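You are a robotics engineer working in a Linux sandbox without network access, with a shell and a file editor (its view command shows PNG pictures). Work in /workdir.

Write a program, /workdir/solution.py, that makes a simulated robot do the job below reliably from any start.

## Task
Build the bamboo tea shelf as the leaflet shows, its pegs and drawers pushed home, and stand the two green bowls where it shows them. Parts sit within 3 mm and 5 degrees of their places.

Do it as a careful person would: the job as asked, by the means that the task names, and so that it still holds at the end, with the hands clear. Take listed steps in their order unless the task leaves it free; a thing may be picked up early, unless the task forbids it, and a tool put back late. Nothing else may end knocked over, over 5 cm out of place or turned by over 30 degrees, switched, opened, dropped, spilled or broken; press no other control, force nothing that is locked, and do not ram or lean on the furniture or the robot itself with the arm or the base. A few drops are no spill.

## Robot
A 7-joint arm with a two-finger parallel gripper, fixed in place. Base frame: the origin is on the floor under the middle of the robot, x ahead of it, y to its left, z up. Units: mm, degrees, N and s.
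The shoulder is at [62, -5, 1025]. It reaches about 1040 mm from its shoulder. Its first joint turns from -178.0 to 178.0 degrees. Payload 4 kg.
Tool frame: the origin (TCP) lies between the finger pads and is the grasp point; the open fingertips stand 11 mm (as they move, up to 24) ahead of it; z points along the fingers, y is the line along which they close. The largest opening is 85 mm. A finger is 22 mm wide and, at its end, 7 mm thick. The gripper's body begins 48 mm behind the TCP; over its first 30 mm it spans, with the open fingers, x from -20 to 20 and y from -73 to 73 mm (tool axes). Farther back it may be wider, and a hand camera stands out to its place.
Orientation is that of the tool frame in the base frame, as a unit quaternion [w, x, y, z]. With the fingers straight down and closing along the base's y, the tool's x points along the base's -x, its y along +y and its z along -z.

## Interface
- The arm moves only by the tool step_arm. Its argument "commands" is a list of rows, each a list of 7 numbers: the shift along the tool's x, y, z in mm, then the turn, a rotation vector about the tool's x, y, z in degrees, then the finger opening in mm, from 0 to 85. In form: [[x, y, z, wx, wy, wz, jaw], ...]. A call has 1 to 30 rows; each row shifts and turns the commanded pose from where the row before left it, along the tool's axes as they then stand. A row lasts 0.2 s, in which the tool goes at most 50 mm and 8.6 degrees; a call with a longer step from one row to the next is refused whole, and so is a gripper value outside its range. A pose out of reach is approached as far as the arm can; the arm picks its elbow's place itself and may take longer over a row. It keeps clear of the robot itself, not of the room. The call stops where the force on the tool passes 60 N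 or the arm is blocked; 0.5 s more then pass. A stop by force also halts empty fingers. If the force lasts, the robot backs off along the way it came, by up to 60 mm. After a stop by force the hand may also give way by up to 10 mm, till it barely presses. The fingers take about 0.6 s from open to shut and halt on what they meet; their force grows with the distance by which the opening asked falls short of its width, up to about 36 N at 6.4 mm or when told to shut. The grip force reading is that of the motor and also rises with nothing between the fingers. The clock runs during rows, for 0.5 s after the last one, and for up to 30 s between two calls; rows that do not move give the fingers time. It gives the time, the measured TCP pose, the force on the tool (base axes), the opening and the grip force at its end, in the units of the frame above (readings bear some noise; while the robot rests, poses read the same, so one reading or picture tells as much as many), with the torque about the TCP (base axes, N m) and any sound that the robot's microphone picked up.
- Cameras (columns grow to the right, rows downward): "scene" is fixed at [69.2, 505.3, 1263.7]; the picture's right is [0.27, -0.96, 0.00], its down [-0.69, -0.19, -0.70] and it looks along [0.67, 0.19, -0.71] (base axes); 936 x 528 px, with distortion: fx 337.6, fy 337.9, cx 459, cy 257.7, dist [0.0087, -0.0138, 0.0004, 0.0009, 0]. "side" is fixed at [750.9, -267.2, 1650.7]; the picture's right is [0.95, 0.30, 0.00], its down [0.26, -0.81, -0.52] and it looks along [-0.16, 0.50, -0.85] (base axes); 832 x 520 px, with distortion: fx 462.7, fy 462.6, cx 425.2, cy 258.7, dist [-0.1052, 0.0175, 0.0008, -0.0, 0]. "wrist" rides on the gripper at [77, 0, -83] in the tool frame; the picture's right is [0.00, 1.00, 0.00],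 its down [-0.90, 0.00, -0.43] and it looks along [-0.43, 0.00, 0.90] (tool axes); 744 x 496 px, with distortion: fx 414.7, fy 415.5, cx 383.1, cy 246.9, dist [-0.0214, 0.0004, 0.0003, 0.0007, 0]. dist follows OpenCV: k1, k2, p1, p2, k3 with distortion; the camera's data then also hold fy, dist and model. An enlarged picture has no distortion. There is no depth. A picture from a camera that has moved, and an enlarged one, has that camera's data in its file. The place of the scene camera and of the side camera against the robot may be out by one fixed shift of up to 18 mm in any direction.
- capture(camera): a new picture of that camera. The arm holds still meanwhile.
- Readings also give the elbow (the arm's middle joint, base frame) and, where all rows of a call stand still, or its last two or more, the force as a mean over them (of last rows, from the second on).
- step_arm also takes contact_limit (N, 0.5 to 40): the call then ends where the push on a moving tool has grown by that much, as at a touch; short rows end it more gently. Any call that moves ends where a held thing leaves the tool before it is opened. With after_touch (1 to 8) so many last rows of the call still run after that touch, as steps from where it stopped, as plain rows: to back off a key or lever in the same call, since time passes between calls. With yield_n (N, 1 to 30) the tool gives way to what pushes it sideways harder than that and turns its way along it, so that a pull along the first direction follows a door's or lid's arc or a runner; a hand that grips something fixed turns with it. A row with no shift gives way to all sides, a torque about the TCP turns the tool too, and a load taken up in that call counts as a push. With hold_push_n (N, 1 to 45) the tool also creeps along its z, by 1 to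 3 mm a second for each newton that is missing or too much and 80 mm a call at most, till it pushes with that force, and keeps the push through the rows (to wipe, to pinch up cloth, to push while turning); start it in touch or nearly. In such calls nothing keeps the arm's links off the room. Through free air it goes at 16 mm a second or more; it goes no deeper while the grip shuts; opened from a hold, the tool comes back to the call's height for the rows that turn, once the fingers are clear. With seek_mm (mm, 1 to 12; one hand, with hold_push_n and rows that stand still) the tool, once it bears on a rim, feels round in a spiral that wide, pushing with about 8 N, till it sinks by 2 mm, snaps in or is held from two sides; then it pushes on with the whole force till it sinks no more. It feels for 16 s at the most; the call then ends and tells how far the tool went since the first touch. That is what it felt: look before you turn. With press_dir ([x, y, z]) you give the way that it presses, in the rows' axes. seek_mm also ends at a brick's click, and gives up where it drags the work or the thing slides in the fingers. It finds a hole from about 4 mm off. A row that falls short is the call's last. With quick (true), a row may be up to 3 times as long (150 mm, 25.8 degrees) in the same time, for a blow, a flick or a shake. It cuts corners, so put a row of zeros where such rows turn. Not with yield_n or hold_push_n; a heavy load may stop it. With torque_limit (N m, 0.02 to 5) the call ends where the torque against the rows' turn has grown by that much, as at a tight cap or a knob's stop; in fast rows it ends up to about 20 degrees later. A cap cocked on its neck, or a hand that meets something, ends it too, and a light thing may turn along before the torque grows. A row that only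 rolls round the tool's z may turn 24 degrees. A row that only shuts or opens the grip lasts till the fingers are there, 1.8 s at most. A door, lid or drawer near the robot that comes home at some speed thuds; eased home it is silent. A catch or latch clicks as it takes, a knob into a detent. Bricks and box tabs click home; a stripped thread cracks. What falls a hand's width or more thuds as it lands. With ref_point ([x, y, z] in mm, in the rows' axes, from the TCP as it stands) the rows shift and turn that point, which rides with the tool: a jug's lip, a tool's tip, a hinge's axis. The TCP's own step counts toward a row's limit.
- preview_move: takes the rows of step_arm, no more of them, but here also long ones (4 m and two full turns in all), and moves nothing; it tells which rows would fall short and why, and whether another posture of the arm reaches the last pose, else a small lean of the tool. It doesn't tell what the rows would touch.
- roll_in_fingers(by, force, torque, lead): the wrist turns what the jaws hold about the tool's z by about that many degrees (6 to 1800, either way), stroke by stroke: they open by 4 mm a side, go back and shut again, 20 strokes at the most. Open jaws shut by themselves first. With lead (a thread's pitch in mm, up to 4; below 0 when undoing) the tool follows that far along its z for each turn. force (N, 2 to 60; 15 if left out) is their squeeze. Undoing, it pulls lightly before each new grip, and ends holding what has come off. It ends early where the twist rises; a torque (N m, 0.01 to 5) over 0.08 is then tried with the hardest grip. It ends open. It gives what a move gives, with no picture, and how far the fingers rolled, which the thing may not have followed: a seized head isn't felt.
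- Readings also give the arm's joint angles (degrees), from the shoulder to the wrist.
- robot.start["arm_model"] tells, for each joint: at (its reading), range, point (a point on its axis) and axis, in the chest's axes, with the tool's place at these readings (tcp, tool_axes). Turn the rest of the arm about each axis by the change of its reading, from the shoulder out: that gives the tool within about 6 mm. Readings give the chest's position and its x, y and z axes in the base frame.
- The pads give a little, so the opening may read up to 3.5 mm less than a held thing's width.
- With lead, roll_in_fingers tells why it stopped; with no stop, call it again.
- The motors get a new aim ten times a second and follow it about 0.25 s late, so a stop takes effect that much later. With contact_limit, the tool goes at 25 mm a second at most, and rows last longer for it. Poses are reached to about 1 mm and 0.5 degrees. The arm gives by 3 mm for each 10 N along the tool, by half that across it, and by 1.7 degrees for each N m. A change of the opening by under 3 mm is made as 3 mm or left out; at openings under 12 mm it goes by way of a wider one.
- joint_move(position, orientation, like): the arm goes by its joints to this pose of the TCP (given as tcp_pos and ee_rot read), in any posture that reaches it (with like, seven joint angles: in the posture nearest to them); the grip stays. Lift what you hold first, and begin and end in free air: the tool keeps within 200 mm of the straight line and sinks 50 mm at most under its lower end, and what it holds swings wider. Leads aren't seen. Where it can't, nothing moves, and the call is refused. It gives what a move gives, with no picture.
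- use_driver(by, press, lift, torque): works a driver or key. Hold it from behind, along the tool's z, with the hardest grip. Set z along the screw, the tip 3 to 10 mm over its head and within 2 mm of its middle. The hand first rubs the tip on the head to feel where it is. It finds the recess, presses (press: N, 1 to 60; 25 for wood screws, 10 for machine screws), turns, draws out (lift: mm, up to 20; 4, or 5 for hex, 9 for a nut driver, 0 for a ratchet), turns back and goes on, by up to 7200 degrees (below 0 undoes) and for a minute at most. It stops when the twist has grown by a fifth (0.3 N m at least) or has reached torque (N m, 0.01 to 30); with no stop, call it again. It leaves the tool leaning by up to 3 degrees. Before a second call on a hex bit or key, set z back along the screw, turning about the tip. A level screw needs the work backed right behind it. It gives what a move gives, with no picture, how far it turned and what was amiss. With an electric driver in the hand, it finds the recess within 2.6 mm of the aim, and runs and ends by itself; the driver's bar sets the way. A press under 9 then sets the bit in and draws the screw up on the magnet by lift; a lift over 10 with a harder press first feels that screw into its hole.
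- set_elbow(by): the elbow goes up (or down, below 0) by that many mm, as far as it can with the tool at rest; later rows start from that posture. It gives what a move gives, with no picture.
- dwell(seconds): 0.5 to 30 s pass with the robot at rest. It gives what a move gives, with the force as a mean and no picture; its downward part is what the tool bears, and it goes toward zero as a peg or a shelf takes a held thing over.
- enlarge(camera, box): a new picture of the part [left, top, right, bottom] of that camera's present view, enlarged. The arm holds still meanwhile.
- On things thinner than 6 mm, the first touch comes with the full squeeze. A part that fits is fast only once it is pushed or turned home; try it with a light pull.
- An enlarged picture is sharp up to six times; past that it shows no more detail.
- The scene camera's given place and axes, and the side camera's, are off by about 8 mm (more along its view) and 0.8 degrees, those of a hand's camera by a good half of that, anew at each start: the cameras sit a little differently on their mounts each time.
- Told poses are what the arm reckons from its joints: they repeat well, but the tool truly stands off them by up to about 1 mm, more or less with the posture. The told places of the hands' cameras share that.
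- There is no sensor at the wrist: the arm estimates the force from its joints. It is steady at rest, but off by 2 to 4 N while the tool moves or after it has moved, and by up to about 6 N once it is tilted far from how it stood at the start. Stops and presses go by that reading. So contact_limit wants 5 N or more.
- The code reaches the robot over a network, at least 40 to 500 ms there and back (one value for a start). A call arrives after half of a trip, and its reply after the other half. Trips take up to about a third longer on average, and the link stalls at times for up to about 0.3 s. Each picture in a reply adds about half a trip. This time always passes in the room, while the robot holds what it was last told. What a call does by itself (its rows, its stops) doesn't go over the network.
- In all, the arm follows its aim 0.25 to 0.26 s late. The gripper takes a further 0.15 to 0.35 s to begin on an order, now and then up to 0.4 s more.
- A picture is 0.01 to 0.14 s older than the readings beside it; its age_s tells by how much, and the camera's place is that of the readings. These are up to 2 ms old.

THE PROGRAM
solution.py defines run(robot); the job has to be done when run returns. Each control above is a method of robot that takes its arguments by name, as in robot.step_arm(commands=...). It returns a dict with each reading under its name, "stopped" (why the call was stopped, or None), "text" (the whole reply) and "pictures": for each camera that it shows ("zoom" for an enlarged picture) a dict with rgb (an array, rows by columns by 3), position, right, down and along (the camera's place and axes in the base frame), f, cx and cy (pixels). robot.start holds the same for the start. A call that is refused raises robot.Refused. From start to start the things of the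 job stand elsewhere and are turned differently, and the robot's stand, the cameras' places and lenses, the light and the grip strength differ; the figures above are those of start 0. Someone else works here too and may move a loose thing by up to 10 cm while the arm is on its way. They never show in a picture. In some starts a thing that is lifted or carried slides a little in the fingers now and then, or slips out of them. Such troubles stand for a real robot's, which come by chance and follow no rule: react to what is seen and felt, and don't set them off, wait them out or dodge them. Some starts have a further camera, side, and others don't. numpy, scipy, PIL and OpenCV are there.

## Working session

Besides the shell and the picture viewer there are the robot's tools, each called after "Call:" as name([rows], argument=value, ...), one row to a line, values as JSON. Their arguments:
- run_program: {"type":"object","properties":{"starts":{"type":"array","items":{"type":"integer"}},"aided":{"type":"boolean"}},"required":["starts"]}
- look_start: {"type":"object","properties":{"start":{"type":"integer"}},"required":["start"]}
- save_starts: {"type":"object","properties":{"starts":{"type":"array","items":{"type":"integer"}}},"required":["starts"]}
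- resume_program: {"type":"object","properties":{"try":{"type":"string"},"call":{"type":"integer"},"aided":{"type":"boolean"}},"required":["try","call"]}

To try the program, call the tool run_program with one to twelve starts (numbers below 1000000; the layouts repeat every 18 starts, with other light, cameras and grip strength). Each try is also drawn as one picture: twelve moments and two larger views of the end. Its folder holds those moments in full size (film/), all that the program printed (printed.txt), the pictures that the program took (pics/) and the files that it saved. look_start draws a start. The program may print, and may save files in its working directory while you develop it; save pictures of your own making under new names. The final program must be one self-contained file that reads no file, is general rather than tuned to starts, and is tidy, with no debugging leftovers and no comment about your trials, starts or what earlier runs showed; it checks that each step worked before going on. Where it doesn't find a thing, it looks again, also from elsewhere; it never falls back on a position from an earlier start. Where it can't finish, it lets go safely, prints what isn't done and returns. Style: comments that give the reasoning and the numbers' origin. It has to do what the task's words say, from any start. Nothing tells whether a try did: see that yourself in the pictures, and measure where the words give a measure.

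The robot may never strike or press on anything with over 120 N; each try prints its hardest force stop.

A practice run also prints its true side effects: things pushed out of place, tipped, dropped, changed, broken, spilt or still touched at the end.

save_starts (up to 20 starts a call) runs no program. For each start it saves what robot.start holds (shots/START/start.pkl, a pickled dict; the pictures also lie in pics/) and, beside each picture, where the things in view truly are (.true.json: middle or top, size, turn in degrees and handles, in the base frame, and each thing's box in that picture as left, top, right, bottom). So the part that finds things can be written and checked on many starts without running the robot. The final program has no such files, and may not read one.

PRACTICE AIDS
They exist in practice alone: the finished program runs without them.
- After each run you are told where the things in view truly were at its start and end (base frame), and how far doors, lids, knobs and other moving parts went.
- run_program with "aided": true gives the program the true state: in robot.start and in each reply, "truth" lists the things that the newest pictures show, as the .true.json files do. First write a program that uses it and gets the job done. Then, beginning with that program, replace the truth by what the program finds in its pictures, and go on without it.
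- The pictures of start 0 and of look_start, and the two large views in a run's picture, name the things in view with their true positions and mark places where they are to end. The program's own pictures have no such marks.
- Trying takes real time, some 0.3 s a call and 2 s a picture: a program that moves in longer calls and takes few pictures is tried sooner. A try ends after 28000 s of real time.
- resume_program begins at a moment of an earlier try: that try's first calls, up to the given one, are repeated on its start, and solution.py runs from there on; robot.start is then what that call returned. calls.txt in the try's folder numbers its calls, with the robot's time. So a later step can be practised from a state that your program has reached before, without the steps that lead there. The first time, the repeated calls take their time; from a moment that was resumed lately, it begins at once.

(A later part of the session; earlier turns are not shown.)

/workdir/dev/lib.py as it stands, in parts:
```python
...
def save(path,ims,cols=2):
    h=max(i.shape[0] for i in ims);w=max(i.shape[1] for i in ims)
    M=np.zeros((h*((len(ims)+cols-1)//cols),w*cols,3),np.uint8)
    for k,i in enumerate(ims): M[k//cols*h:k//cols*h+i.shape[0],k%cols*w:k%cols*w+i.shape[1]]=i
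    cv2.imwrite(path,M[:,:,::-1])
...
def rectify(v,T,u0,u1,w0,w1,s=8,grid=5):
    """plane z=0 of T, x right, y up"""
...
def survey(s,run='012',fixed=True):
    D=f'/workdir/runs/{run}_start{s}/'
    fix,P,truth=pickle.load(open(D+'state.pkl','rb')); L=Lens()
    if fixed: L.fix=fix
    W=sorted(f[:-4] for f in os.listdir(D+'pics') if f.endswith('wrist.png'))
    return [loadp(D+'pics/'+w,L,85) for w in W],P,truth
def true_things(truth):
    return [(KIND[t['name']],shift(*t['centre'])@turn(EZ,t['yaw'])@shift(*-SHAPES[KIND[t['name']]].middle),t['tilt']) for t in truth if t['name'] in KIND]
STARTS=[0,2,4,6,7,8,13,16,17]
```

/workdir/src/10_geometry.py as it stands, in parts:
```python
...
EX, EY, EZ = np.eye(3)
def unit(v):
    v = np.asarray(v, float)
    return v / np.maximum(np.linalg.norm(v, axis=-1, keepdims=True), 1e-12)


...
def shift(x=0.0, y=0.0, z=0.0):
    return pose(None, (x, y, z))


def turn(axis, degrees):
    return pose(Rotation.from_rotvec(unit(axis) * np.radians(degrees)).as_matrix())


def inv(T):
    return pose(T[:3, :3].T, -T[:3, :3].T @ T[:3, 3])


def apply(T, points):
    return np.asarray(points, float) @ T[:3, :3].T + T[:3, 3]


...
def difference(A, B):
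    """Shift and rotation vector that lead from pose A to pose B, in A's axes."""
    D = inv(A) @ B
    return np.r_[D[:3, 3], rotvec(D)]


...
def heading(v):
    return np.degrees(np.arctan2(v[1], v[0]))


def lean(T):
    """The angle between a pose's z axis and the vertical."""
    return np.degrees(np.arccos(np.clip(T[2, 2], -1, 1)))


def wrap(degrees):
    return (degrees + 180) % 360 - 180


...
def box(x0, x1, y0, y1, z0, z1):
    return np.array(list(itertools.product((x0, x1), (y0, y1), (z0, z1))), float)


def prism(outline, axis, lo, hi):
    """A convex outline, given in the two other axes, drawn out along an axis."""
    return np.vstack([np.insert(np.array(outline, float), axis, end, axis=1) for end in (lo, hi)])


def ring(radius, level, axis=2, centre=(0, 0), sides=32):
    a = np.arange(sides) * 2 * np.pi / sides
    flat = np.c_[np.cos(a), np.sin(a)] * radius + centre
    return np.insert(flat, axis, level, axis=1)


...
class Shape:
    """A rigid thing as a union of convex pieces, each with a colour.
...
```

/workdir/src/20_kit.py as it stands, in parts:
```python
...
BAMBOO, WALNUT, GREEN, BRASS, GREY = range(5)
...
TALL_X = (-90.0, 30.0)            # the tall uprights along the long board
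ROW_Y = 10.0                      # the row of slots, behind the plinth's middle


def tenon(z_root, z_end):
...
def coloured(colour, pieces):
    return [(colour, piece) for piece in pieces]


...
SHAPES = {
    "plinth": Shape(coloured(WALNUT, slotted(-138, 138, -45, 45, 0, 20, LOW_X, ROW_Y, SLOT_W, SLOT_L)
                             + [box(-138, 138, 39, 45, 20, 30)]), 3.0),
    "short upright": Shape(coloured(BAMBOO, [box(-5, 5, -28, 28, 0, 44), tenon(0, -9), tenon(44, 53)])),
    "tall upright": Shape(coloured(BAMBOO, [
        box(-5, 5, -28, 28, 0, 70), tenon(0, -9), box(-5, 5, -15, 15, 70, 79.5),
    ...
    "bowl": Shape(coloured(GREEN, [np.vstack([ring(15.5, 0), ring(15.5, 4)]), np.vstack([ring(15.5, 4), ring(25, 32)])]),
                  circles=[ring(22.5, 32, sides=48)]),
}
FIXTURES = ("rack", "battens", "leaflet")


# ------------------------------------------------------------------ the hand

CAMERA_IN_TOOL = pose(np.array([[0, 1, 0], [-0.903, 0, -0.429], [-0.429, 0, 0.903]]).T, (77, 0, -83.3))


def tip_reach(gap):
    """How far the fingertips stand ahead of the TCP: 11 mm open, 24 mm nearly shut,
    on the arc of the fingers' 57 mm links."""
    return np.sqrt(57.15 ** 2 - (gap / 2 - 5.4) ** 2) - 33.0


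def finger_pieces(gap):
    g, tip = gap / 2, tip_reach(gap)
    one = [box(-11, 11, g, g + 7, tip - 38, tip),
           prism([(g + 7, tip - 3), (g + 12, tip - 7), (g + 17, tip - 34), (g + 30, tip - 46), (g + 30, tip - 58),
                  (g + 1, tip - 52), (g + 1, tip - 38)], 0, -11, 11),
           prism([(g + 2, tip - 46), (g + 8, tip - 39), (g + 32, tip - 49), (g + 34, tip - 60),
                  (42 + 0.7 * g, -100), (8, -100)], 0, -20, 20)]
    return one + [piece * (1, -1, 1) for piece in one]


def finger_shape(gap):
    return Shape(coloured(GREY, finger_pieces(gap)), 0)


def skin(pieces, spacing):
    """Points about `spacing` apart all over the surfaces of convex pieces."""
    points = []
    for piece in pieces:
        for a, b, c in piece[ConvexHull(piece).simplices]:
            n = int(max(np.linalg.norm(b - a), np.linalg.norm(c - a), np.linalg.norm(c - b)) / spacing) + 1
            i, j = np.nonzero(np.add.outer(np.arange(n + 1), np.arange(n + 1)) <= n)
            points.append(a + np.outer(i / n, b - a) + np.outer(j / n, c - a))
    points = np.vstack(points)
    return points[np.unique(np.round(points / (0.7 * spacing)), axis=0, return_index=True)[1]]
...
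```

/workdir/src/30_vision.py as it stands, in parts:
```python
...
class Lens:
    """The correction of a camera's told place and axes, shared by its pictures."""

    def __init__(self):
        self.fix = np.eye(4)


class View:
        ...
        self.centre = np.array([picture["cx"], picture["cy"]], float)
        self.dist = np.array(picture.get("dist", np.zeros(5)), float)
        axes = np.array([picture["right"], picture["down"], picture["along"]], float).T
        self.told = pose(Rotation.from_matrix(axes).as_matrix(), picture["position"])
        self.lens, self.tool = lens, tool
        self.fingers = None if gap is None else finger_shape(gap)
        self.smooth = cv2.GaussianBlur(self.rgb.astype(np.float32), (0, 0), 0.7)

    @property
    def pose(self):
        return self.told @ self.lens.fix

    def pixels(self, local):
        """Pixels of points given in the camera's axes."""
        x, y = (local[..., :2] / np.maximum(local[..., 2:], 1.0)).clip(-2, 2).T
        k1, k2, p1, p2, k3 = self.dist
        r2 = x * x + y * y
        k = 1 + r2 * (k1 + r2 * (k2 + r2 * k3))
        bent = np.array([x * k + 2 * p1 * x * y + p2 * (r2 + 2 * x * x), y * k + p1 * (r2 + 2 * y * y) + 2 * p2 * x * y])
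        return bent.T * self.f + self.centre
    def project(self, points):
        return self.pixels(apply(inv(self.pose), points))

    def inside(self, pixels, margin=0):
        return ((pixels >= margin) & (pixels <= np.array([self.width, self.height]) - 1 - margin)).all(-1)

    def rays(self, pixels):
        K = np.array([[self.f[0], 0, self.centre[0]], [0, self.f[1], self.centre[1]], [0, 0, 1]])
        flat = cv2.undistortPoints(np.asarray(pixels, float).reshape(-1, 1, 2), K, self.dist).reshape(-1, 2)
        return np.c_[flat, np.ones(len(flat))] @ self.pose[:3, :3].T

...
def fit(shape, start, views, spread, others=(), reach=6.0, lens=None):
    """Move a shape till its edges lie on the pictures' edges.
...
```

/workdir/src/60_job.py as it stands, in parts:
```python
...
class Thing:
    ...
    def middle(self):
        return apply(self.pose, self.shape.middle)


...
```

View /tmp/a.png

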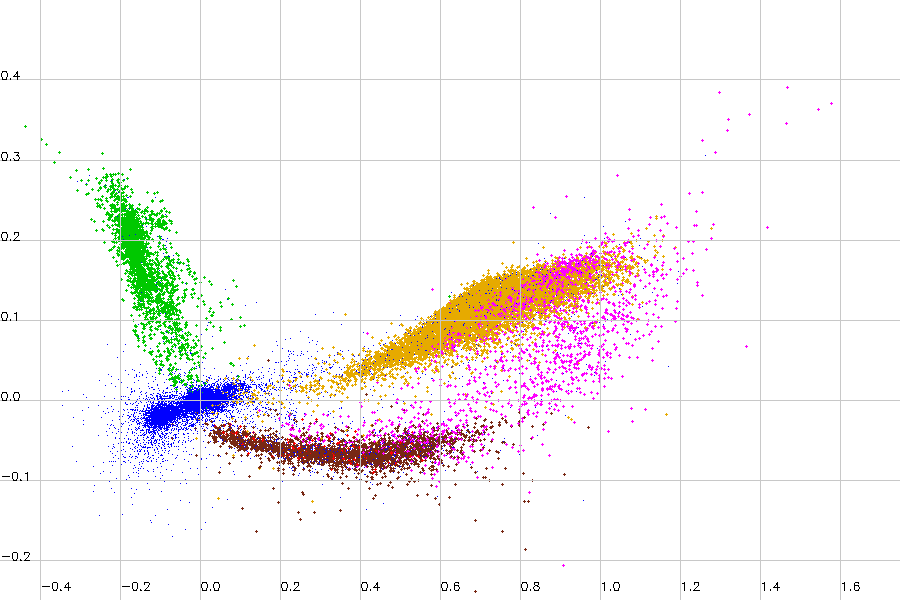

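```bash
cd /workdir && python3 - <<'EOF'
p='src/20_kit.py'; s=open(p).read()
s=s.replace('''                  circles=[ring(22.5, 32, sides=48)]),
}
FIXTURES = ("rack", "battens", "leaflet")
''','''                  circles=[ring(22.5, 32, sides=48)]),
    # The two grey boards that the parts come on; each has its origin on the table under its middle.
    "rack": Shape(coloured(GREY, [box(-130, 130, -145, 145, 0, 8), box(-111, 111, -19, 39, 8, 18)]), 4.0),
    "mat": Shape(coloured(GREY, [box(-135, 135, -145, 145, 0, 8)]), 4.0),
    # The leaflet leans on its stand; its origin is the middle of its lower edge.
    "leaflet": Shape(coloured(GREY, [prism([(0, 0), (LEAFLET_RUN * 267, 267), (195, 267), (195, 0)], 0, -210, 210)]), 0),
}
FIXTURES = ("rack", "mat", "leaflet")

# How many of each there are, the large ones first: what they cover need not be searched again.
LOOSE = {"long board": 1, "short board": 1, "tall upright": 2, "drawer": 2, "short upright": 3, "bowl": 2, "peg": 2}

SAME = np.eye(4)


def flipped(height):
    return shift(z=height) @ turn(EX, 180)


# The turns after which a part looks and fits the same.
TWINS = {
    "short upright": [a @ b for a in (SAME, turn(EZ, 180)) for b in (SAME, flipped(44))],
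    "tall upright": [SAME, turn(EZ, 180)],
    "long board": [SAME, flipped(10)],
    "short board": [a @ b for a in (SAME, turn(EZ, 180)) for b in (SAME, flipped(10))],
    "bowl": [turn(EZ, a) for a in range(0, 360, 15)],
    "plinth": [SAME], "peg": [SAME], "drawer": [SAME],
}

# The ways in which a part can lie: first as it is built, then as it may come to rest after a fall.
RESTS = {
    "short upright": [SAME, turn(EY, 90)],
    "tall upright": [SAME, turn(EY, 90)],
    "peg": [SAME, turn(EX, 90), turn(EX, -90), turn(EX, 180), turn(EY, -90)],
    "drawer": [SAME, turn(EX, -90), turn(EX, 180), turn(EY, 90), turn(EY, -90)],
    "bowl": [SAME, turn(EX, 180), turn(EX, 71)],
    "plinth": [SAME], "long board": [SAME], "short board": [SAME],
}
''')
s=s.replace('''ROW_Y = 10.0                      # the row of slots, behind the plinth's middle
''','''ROW_Y = 10.0                      # the row of slots, behind the plinth's middle
LEAFLET_RUN = 0.56                # how far the leaflet leans back for each mm of height
''')
open(p,'w').write(s)
p='src/30_vision.py'; s=open(p).read()
s=s.replace('''    """The correction of a camera's told place and axes, shared by its pictures."""

    def __init__(self):
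        self.fix = np.eye(4)
''','''    """What a camera's pictures share: the correction of its told place and axes, and its colour cast."""

    def __init__(self):
        self.fix, self.cast = np.eye(4), np.zeros(2)

    def balance(self, views):
        """The brighter half of a picture from high up is mostly the grey table."""
        self.cast = np.median([np.median(v.hue[v.brightness > np.median(v.brightness)], 0) for v in views], 0)
''')
s=s.replace('''0.7)

    @property
    def pose(self):''','''0.7)
        self.brightness = self.smooth.mean(2)

    @functools.cached_property
    def hue(self):
        """Red against blue, and green against both, as log ratios, which shade hardly changes."""
        return np.log(self.smooth + 6) @ np.float32([[1, -0.5], [0, 1], [-1, -0.5]])

    def showing(self, colours):
        """The pixels of any of these colours. Grey lies within 0.12 and 0.03 of the cast; the limits are
        midway between it and the parts' hues, and gloss inside a part counts as the part."""
        warm, green = np.moveaxis(self.hue - self.lens.cast, 2, 0)
        wood = (warm > 0.25) | ((warm > 0.03) & (green < -0.022) & (warm - 3 * green > 0.15))
        kinds = {BAMBOO: (warm > 0.22) & (green > -0.01), WALNUT: wood & (green < 0), BRASS: wood,
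                 GREEN: (green - 0.3 * warm > 0.065) & (warm < 0.2) & (self.brightness > 18)}
        mask = np.any([kinds[c] for c in set(colours)], 0).astype(np.uint8)
        mask = cv2.morphologyEx(mask, cv2.MORPH_OPEN, np.ones((3, 3)))
        return ndimage.binary_fill_holes(cv2.morphologyEx(mask, cv2.MORPH_CLOSE, np.ones((3, 3))))

    def covered(self, things):
        """The pixels on the fingers and on the given shapes at their poses."""
        mask = np.zeros((self.height, self.width), np.uint8)
        for shape, T in things + ([(self.fingers, self.tool)] if self.fingers else []):
            for piece in shape.pieces:
                local = apply(inv(self.pose) @ T, piece)
                if local[:, 2].max() > 10:
                    cv2.fillConvexPoly(mask, cv2.convexHull(np.int32(np.round(self.pixels(local)))), 1)
        return mask

    @functools.cached_property
    def edge_distances(self):
        """For each of eight directions, how far each pixel is from an edge that runs about that way."""
        image = np.uint8(60 * np.log(self.smooth / 8 + 1))
        edge = cv2.Canny(image, 14, 30, L2gradient=True) > 0
        dx, dy = (cv2.Sobel(image, cv2.CV_32F, *order) for order in ((1, 0), (0, 1)))
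        across = np.arctan2(2 * np.sum(dx * dy, 2), np.sum(dx * dx - dy * dy, 2)) * 4 / np.pi
        return np.array([cv2.distanceTransform(np.uint8(~(edge & (np.abs((across - k) % 8 - 4) < 0.9))), cv2.DIST_L2, 3)
                         for k in range(8)]).astype(np.float16)

    @property
    def pose(self):''')
s+='''
# ------------------------------------------------------------------ finding things

def spaced(points, count):
    """The indices of some of the points, spread as widely as they can be."""
    chosen, apart = [], np.linalg.norm(points - points.mean(0), axis=1)
    for _ in range(min(count, len(points))):
        chosen.append(int(apart.argmax()))
        way = np.linalg.norm(points - points[chosen[-1]], axis=1)
        apart = np.minimum(apart, way) if len(chosen) > 1 else way
    return chosen


def carve(views, colours, known, lo, hi, step):
    """A grid over a box of space: how many views see these colours at each cell; -1 if any sees another.

    Pixels on things that are known already say nothing either way.
    """
    cells = np.stack(np.meshgrid(*[np.arange(a, b, step) for a, b in zip(lo, hi)], indexing="ij"), -1)
    votes = np.zeros(cells.shape[:3], np.int8)
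    flat, cells, alive = votes.reshape(-1), cells.reshape(-1, 3), np.arange(votes.size)
    for view in views:
        local = apply(inv(view.pose), cells[alive])
        pixels = view.pixels(local)
        seen = (local[:, 2] > 30) & view.inside(pixels)
        if not seen.any():
            continue
        x, y = np.int32(np.round(pixels[seen])).T
        slack = 0.8 * step * view.f[0] / local[seen, 2]
        covered = cv2.distanceTransform(1 - view.covered(known), cv2.DIST_L2, 3) < 4
        right = view.showing(colours) & ~covered
        near = cv2.distanceTransform(np.uint8(~right), cv2.DIST_L2, 3)[y, x] < slack
        mute = cv2.distanceTransform(np.uint8(~covered), cv2.DIST_L2, 3)[y, x] < slack
        index = alive[seen]
        flat[index[near]] += 1
        flat[index[~near & ~mute]] = -1
        alive = alive[flat[alive] >= 0]
    return votes


def edge_scores(shape, turns, which, places, views, blur):
    """How well the edges of a shape, turned by turns[which] about its middle at `places`, lie on the pictures'."""
    plain = np.flatnonzero(~shape.hollow & ~shape.facet)
    pick = plain[spaced(shape.points[plain], 70)]
    points, along, a, b = (np.einsum("tij,nj->tni", turns, v[pick]) for v in (
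        shape.points - shape.middle, shape.along, shape.normal_a, shape.normal_b))
    good, total = np.zeros(len(places)), np.zeros(len(places))
    for view in views:
        R, eye = view.pose[:3, :3], view.pose[:3, 3]
        rows = np.flatnonzero(view.inside(view.project(places)) & ((places - eye) @ R[:, 2] > 50))
        if not len(rows):
            continue
        t = which[rows]
        sight = points[t] + (places[rows] - eye)[:, None]
        facing = (np.sum(sight * a[t], 2) < 0) | (np.sum(sight * b[t], 2) < 0)
        local, way = (sight @ R).reshape(-1, 3), (along[t] @ R).reshape(-1, 3)
        pixels = view.pixels(local)
        x, y = np.int32(np.round(pixels)).clip(0, (view.width - 1, view.height - 1)).T
        run = way[:, :2] - local[:, :2] * (way[:, 2] / local[:, 2])[:, None]
        direction = np.int32(np.round(np.arctan2(run[:, 1], run[:, 0]) * 8 / np.pi)) % 8
        miss = np.float32(view.edge_distances[direction, y, x]) * local[:, 2] / view.f[0]
        counts = facing & (view.inside(pixels) & (view.covered([])[y, x] == 0)).reshape(facing.shape)
        good[rows] += np.sum(counts * np.exp(-0.5 * (miss / blur) ** 2).reshape(facing.shape), 1)
        total[rows] += counts.sum(1)
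    return good / (total + 20)


def guesses(kind, rests, views, known, lo, hi, step=4.0):
    """Likely poses, the best first, for a part whose lowest point lies in the box from lo to hi."""
    shape = SHAPES[kind]
    rim = shape.radius + 2 * step
    origin = np.array(lo) - (rim, rim, 2 * step)
    votes = carve(views, shape.colours, known, origin, np.array(hi) + (rim, rim, 2 * rim), step)
    cells = np.argwhere(votes >= min(2, len(views)))
    core = np.vstack([v + 2 * unit(v.mean(0) - v) for v in shape.pieces]) - shape.middle
    core = core[spaced(core, 20)]
    count = int(2 * np.pi * shape.radius / step)
    turns, which, places = [], [], []
    for rest in rests:
        foot = origin + step * cells + (0, 0, apply(rest, shape.corners - shape.middle)[:, 2].min())
        fitting = cells[((foot > np.array(lo) - step / 2) & (foot < np.array(hi) + step / 2)).all(1)]
        for yaw in np.arange(count) * 360 / count:
            R = (turn(EZ, yaw) @ rest)[:3, :3]
            # Two of the twenty points may miss, as at a slot or in a glare; half must be seen.
            left, wrong, right = fitting, np.zeros(len(fitting)), np.zeros(len(fitting))
            for offset in np.int32(np.round(core @ R.T / step)):
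                vote = votes[tuple((left + offset).T)]
                wrong, right = wrong + (vote < 0), right + (vote > 0)
                left, wrong, right = left[wrong <= 2], wrong[wrong <= 2], right[wrong <= 2]
            left = left[right > len(core) / 2]
            which += [len(turns)] * len(left)
            places.append(origin + step * left)
            turns.append(R)
    if not which:
        return []
    some = np.random.default_rng(0).permutation(len(which))[:12000]
    turns, which, places = np.array(turns), np.array(which)[some], np.vstack(places)[some]
    scores = edge_scores(shape, turns, which, places, views, 0.6 * step)
    found = []
    while len(found) < 16 and scores.max() > 0.15:
        best = scores.argmax()
        found.append(pose(turns[which[best]], places[best]) @ shift(*-shape.middle))
        # Poses that differ by little, or only by a twin turn, would end in the same fit.
        alike = np.max([np.einsum("tij,ij->t", turns, (found[-1] @ twin)[:3, :3]) for twin in TWINS[kind]], 0) > 2.8
        scores[alike[which] & (np.linalg.norm(places - places[best], axis=1) < 0.3 * shape.radius + 2 * step)] = 0
    return found


def best_views(views, point, count):
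    """The views that have a point nearest and most nearly in their middle."""
    local = np.array([apply(inv(v.pose), point) for v in views])
    cost = np.linalg.norm(local, axis=1) ** 3 / np.maximum(local[:, 2], 1) ** 2
    return [views[i] for i in np.argsort(cost)[:count] if views[i].inside(views[i].project(point), -60)]


def find_leaflet(views, table):
    """The leaflet's pose, from the print on it as it is seen from several places; None if it isn't seen."""
    sift, marks, points = cv2.SIFT_create(1200), [], []
    for view in views:
        keys, descriptors = sift.detectAndCompute(cv2.cvtColor(view.rgb, cv2.COLOR_RGB2GRAY), 1 - view.covered([]))
        if len(keys) > 2:
            marks.append((view.pose[:3, 3], unit(view.rays([k.pt for k in keys])), descriptors))
    for (eye_a, rays_a, a), (eye_b, rays_b, b) in itertools.combinations(marks, 2):
        for first, second in cv2.BFMatcher().knnMatch(a, b, 2):
            u, v = rays_a[first.queryIdx], rays_b[first.trainIdx]
            if first.distance < 0.85 * second.distance and u @ v < 0.98:
                (s, t), miss = np.linalg.lstsq(np.c_[u, -v], eye_b - eye_a, rcond=None)[:2]
                if miss[0] < 2.5 ** 2 and s > 0 and t > 0:
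                    points.append(eye_a + s * u - (0, 0, table))
    points = np.array(points).reshape(-1, 3)
    points = points[(points[:, 2] > 12) & (points[:, 2] < 280)]
    best = np.zeros(0, bool)
    for yaw in np.arange(0, 360, 0.5) if len(points) else ():
        # With the lean taken out, all points of the sheet are equally far back.
        back = apply(turn(EZ, -yaw), points)[:, 1] - LEAFLET_RUN * points[:, 2]
        ordered = np.sort(back)
        front = ordered[np.argmax(np.searchsorted(ordered, ordered + 8) - np.arange(len(back)))] + 4
        if np.sum(np.abs(back - front) <= 4) > best.sum():
            best, frame = np.abs(back - front) <= 4, turn(EZ, yaw) @ shift(0, front, table)
    if best.sum() < 25:
        return None
    across = np.sort(apply(inv(frame), points[best])[:, 0])
    across = across[np.abs(across - np.median(across)) < 330]
    return frame @ shift(x=(across[1] + across[-2]) / 2)
'''
open(p,'w').write(s)
EOF
cat > dev/t_leaf.py <<'EOF'
exec(open('/workdir/dev/lib.py').read())
import time
for s in STARTS:
    V,P,truth=survey(s); t0=time.time()
    F=find_leaflet(V[1:11],P[2,3]); t1=time.time()
    t=[t for t in truth if t['name']=='shelf leaflet'][0]
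    T=shift(*t['centre'])@turn(EZ,t['yaw'])@shift(0,-t['size'][1]/2,-t['size'][2]/2)
    print(s,t['size'],None if F is None else difference(T,F),round(t1-t0,1),end=' | ')
    V,P,truth=survey(s,fixed=False); V[0].lens.balance(V[1:3]); t0=time.time()
    G=guesses('plinth',[SAME],V[:3],[],(-100,-750,600),(900,750,900),12.0)
    print(len(G),[np.round(difference(P,g)[[0,1,2,5]]).tolist() for g in G[:3]],round(time.time()-t0,1))
EOF
python3 dev/t_leaf.py
```

```text
0 [420.0, 193.0, 265.0] [  66.07 -269.81   -0.02    0.      0.     84.  ] 1.0 | 3 [[7.0, 33.0, -86.0, 1.0], [16.0, -15.0, -37.0, 11.0], [118.0, -7.0, 59.0, 34.0]] 0.5
2 [420.0, 193.0, 265.0] [-8.37 -3.41  0.12  0.    0.   -0.5 ] 0.8 | 16 [[-7.0, -5.0, -2.0, 0.0], [-7.0, -5.0, -2.0, 176.0], [72.0, 240.0, 82.0, -170.0]] 0.6
4 [420.0, 193.0, 265.0] [-8.38 -3.78  0.94  0.    0.   -0.5 ] 0.8 | 9 [[4.0, -1.0, -2.0, 1.0], [-6.0, 6.0, 10.0, -179.0], [-23.0, 45.0, 154.0, 176.0]] 0.6
6 [420.0, 193.0, 265.0] None 0.5 | 10 [[3.0, -1.0, 10.0, -4.0], [3.0, -1.0, 10.0, -179.0], [7.0, 33.0, -50.0, 1.0]] 0.5
7 [420.0, 193.0, 265.0] [-58.78  -2.02   0.69   0.     0.     1.  ] 0.7 | 4 [[5.0, 0.0, 10.0, 1.0], [-7.0, -0.0, 10.0, -179.0], [16.0, 48.0, -38.0, -179.0]] 0.6
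8 [420.0, 193.0, 265.0] None 0.6 | 3 [[-25.0, 21.0, -86.0, 4.0], [-3.0, -23.0, -26.0, 8.0], [-48.0, 65.0, -134.0, 4.0]] 0.5
13 [420.0, 193.0, 265.0] [-24.24  -1.99   0.01   0.     0.    -0.5 ] 0.7 | 15 [[1.0, -1.0, -2.0, 1.0], [1.0, -1.0, -2.0, -179.0], [24.0, -7.0, -73.0, -179.0]] 0.7
16 [420.0, 193.0, 265.0] [21.96 -2.04  0.08  0.    0.   -0.  ] 0.7 | 3 [[-0.0, 8.0, -14.0, -1.0], [11.0, -5.0, -26.0, 179.0], [-12.0, 20.0, 34.0, 179.0]] 0.7
17 [420.0, 193.0, 265.0] [ 4.04 -1.75  0.46  0.    0.    0.5 ] 0.7 | 14 [[3.0, 6.0, -14.0, 0.0], [3.0, 6.0, -14.0, -180.0], [125.0, 180.0, 34.0, 176.0]] 0.5
```

```bash
cd /workdir && cat > /tmp/t.py <<'EOF'
exec(open('/workdir/dev/lib.py').read())
ims=[]
for s,k in ((4,7),(13,7),(16,7),(2,7)):
    V,P,truth=survey(s)
    t=[t for t in truth if t['name']=='shelf leaflet'][0]
    T=shift(*t['centre'])@turn(EZ,t['yaw'])@shift(0,-t['size'][1]/2-2,-t['size'][2]/2)
    ims.append(rectify(V[k],T@turn(EX,90-np.degrees(np.arctan(0.56))),-220,220,-10,110 if s!=4 else 315,3,10))
im=np.vstack(ims); save('/tmp/a.png',[im[:1700]],1)
EOF
python3 /tmp/t.py
```

```text
(no output)
```

View /tmp/a.png

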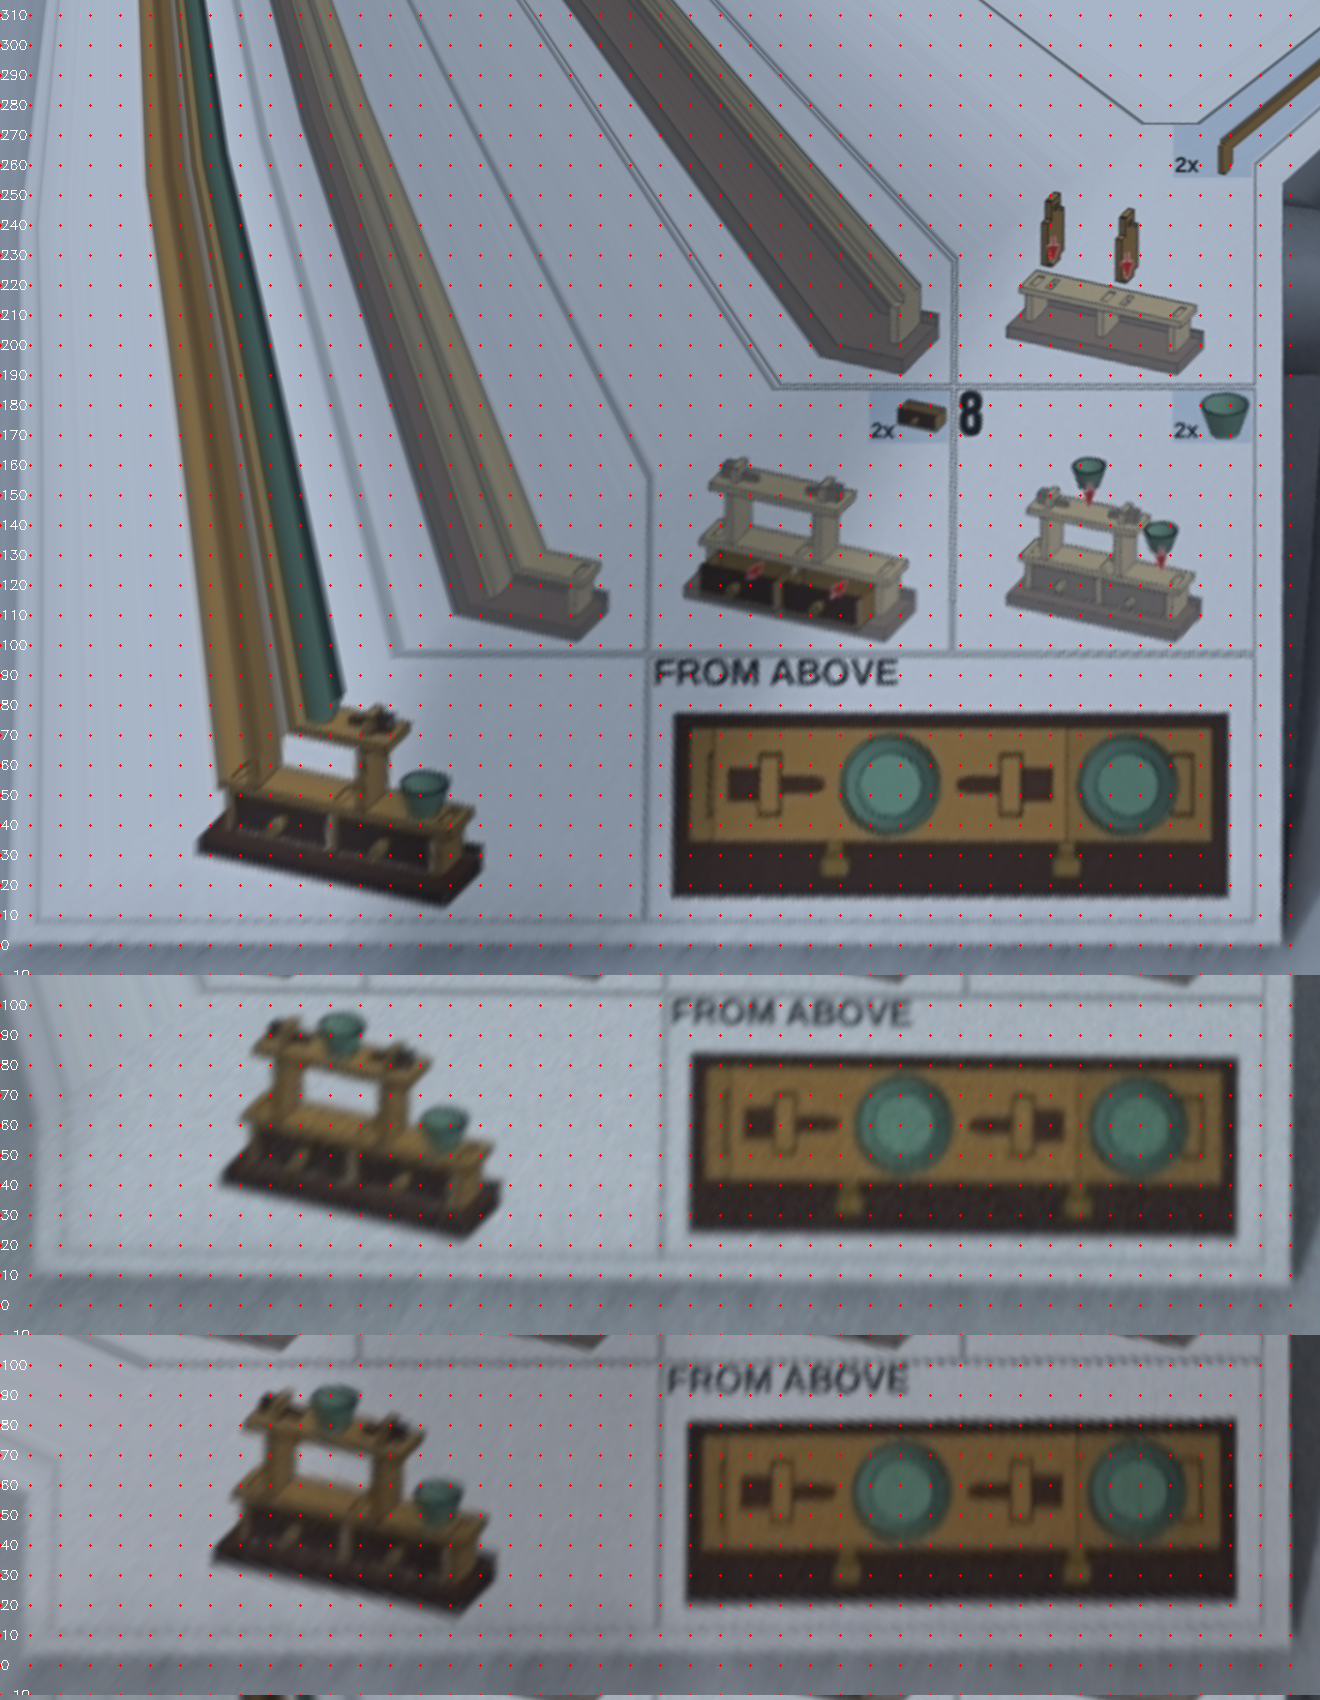

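```bash
cd /workdir && python3 - <<'EOF'
p='src/20_kit.py'; s=open(p).read()
s=s.replace('''LEAFLET_RUN = 0.56                # how far the leaflet leans back for each mm of height
''','''SHEET = turn(EX, 60.5)            # the leaflet's sheet, which leans back on its stand
''')
s=s.replace('''    # The leaflet leans on its stand; its origin is the middle of its lower edge.
    "leaflet": Shape(coloured(GREY, [prism([(0, 0), (LEAFLET_RUN * 267, 267), (195, 267), (195, 0)], 0, -210, 210)]), 0),
''','''    # The leaflet with its stand, the origin in the middle of its lower edge. It is found by its largest
    # drawing, the shelf from above.
    "leaflet": Shape(coloured(GREY, [prism([(0, 0), (151, 267), (195, 267), (195, 0)], 0, -212, 212)]), 0),
    "drawing": Shape([(colour, apply(SHEET, piece)) for colour, piece in (
        (WALNUT, box(8, 191, 18, 78, -0.6, 0)), (BAMBOO, box(13.5, 185.5, 36, 73.5, 0, 0.6)),
        (GREEN, box(70, 90, 45, 65, 0, 0.3)))], 3.0, [apply(SHEET, ring(16.5, 0.7, centre=(x, 55))) for x in (79.5, 158)]),
''')
s=s.replace('''"plinth": [SAME], "peg": [SAME], "drawer": [SAME],
}''','''}''').replace('''    "plinth": [SAME], "long board": [SAME], "short board": [SAME],
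''','').replace("for a in range(0, 360, 15)],\n    }","for a in range(0, 360, 15)],\n}")
open(p,'w').write(s)
p='src/30_vision.py'; s=open(p).read()
s=s[:s.index('def find_leaflet')]
s=s.replace("for twin in TWINS[kind]], 0)","for twin in TWINS.get(kind, [SAME])], 0)")
s+='''def find(kind, rests, views, known, lo, hi, step=4.0):
    """The best fit of a part in a box of space: its pose and the share of its edges that was seen."""
    shape, best = SHAPES[kind], (None, 0.0)
    for T in guesses(kind, rests, views, [(s, at) for s, at, _ in known], lo, hi, step)[:5]:
        near = best_views(views, apply(T, shape.middle), 4)
        T, share, count = fit(shape, T, near, [2 * step] * 3 + [400 / shape.radius] * 3, known, 1.5 * step)
        share *= count / (count + 10)
        if share > best[1]:
            best = T, share
    return best
'''
open(p,'w').write(s)
EOF
cat > dev/t_find.py <<'EOF'
exec(open('/workdir/dev/lib.py').read())
import time
def err(kind,T,truth):
    c=apply(T,SHAPES[kind].middle)
    k,G,tilt=min(true_things(truth),key=lambda t:np.linalg.norm(apply(t[1],SHAPES[t[0]].middle)-c))
    yaw=min(abs(wrap(heading((T@w)[:3,0])-heading(G[:3,0]))) for w in TWINS.get(kind,[SAME]))
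    d=np.linalg.norm(apply(G,SHAPES[k].middle)-c)
    return f"{'' if k==kind and d<6 else '!!!'+k}{d:.1f}mm/{0 if kind=='bowl' else yaw:.0f}/t{min(lean(T),180-lean(T)):.0f}({tilt})"
for s in ([int(a) for a in sys.argv[1:]] or STARTS):
    V,P,truth=survey(s); V[0].lens.balance(V[3:11]); t0=time.time(); z=P[2,3]
    known=[(SHAPES['plinth'],P,1.0)]; lo=np.r_[np.maximum(P[:2,3]-620,(-50,-900)),z]; hi=np.r_[np.minimum(P[:2,3]+620,1000),z+18]
    F,sh=find('drawing',[SAME],V[1:11],known,lo+(0,0,15),hi)
    t=[t for t in truth if t['name']=='shelf leaflet'][0]
    T=shift(*t['centre'])@turn(EZ,t['yaw'])@shift(0,-t['size'][1]/2,-t['size'][2]/2)
    print(s,None if F is None else difference(T,F),round(sh,2),round(time.time()-t0,1))
    known.append((SHAPES['leaflet'],T,-1.0))
    for kind,n in LOOSE.items():
        for _ in range(n):
            t0=time.time(); T,sh=find(kind,[SAME],V[1:11],known,lo,hi)
            print(f"  {kind[:9]} {sh:.2f} {err(kind,T,truth) if T is not None else None} {time.time()-t0:.0f}s",end=';')
            if T is not None: known.append((SHAPES[kind],T,1.0))
    print()
EOF
python3 dev/t_find.py 0 4
```

```text
0 [-0.59 -2.69  2.68 -0.23 -0.13 -0.34] 0.98 6.6
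  long boar 0.94 1.2mm/0/t0(0) 11s;  short boa 0.82 1.8mm/0/t1(0) 6s;  tall upri 0.89 1.7mm/0/t0(0) 3s;  tall upri 0.92 1.1mm/0/t0(0) 3s;  drawer 0.87 2.0mm/0/t0(0) 4s;  drawer 0.79 1.6mm/0/t9(10) 4s;  short upr 0.86 0.9mm/0/t0(0) 2s;  short upr 0.84 1.8mm/1/t1(0) 2s;  short upr 0.83 1.3mm/1/t0(0) 2s;  bowl 0.75 1.0mm/0/t2(0) 2s;  bowl 0.67 1.1mm/0/t2(0) 2s;  peg 0.89 2.2mm/0/t1(0) 2s;  peg 0.87 1.7mm/0/t1(0) 1s;
4 [ 193.26 -254.32    1.46    3.35    0.93  -95.22] 0.26 7.1
  long boar 0.81 2.7mm/1/t0(0) 10s;  short boa 0.79 2.8mm/1/t3(0) 5s;  tall upri 0.85 3.2mm/0/t1(0) 3s;  tall upri 0.75 2.6mm/0/t1(0) 4s;  drawer 0.70 1.8mm/0/t1(0) 4s;  drawer 0.66 1.4mm/0/t10(9) 3s;  short upr 0.80 2.7mm/0/t1(0) 2s;  short upr 0.80 3.1mm/0/t0(0) 2s;  short upr 0.76 2.3mm/0/t1(0) 2s;  bowl 0.78 3.2mm/0/t4(0) 2s;  bowl 0.65 1.2mm/0/t4(0) 1s;  peg 0.89 2.7mm/2/t3(0) 2s;  peg 0.89 3.5mm/0/t2(0) 1s;
```

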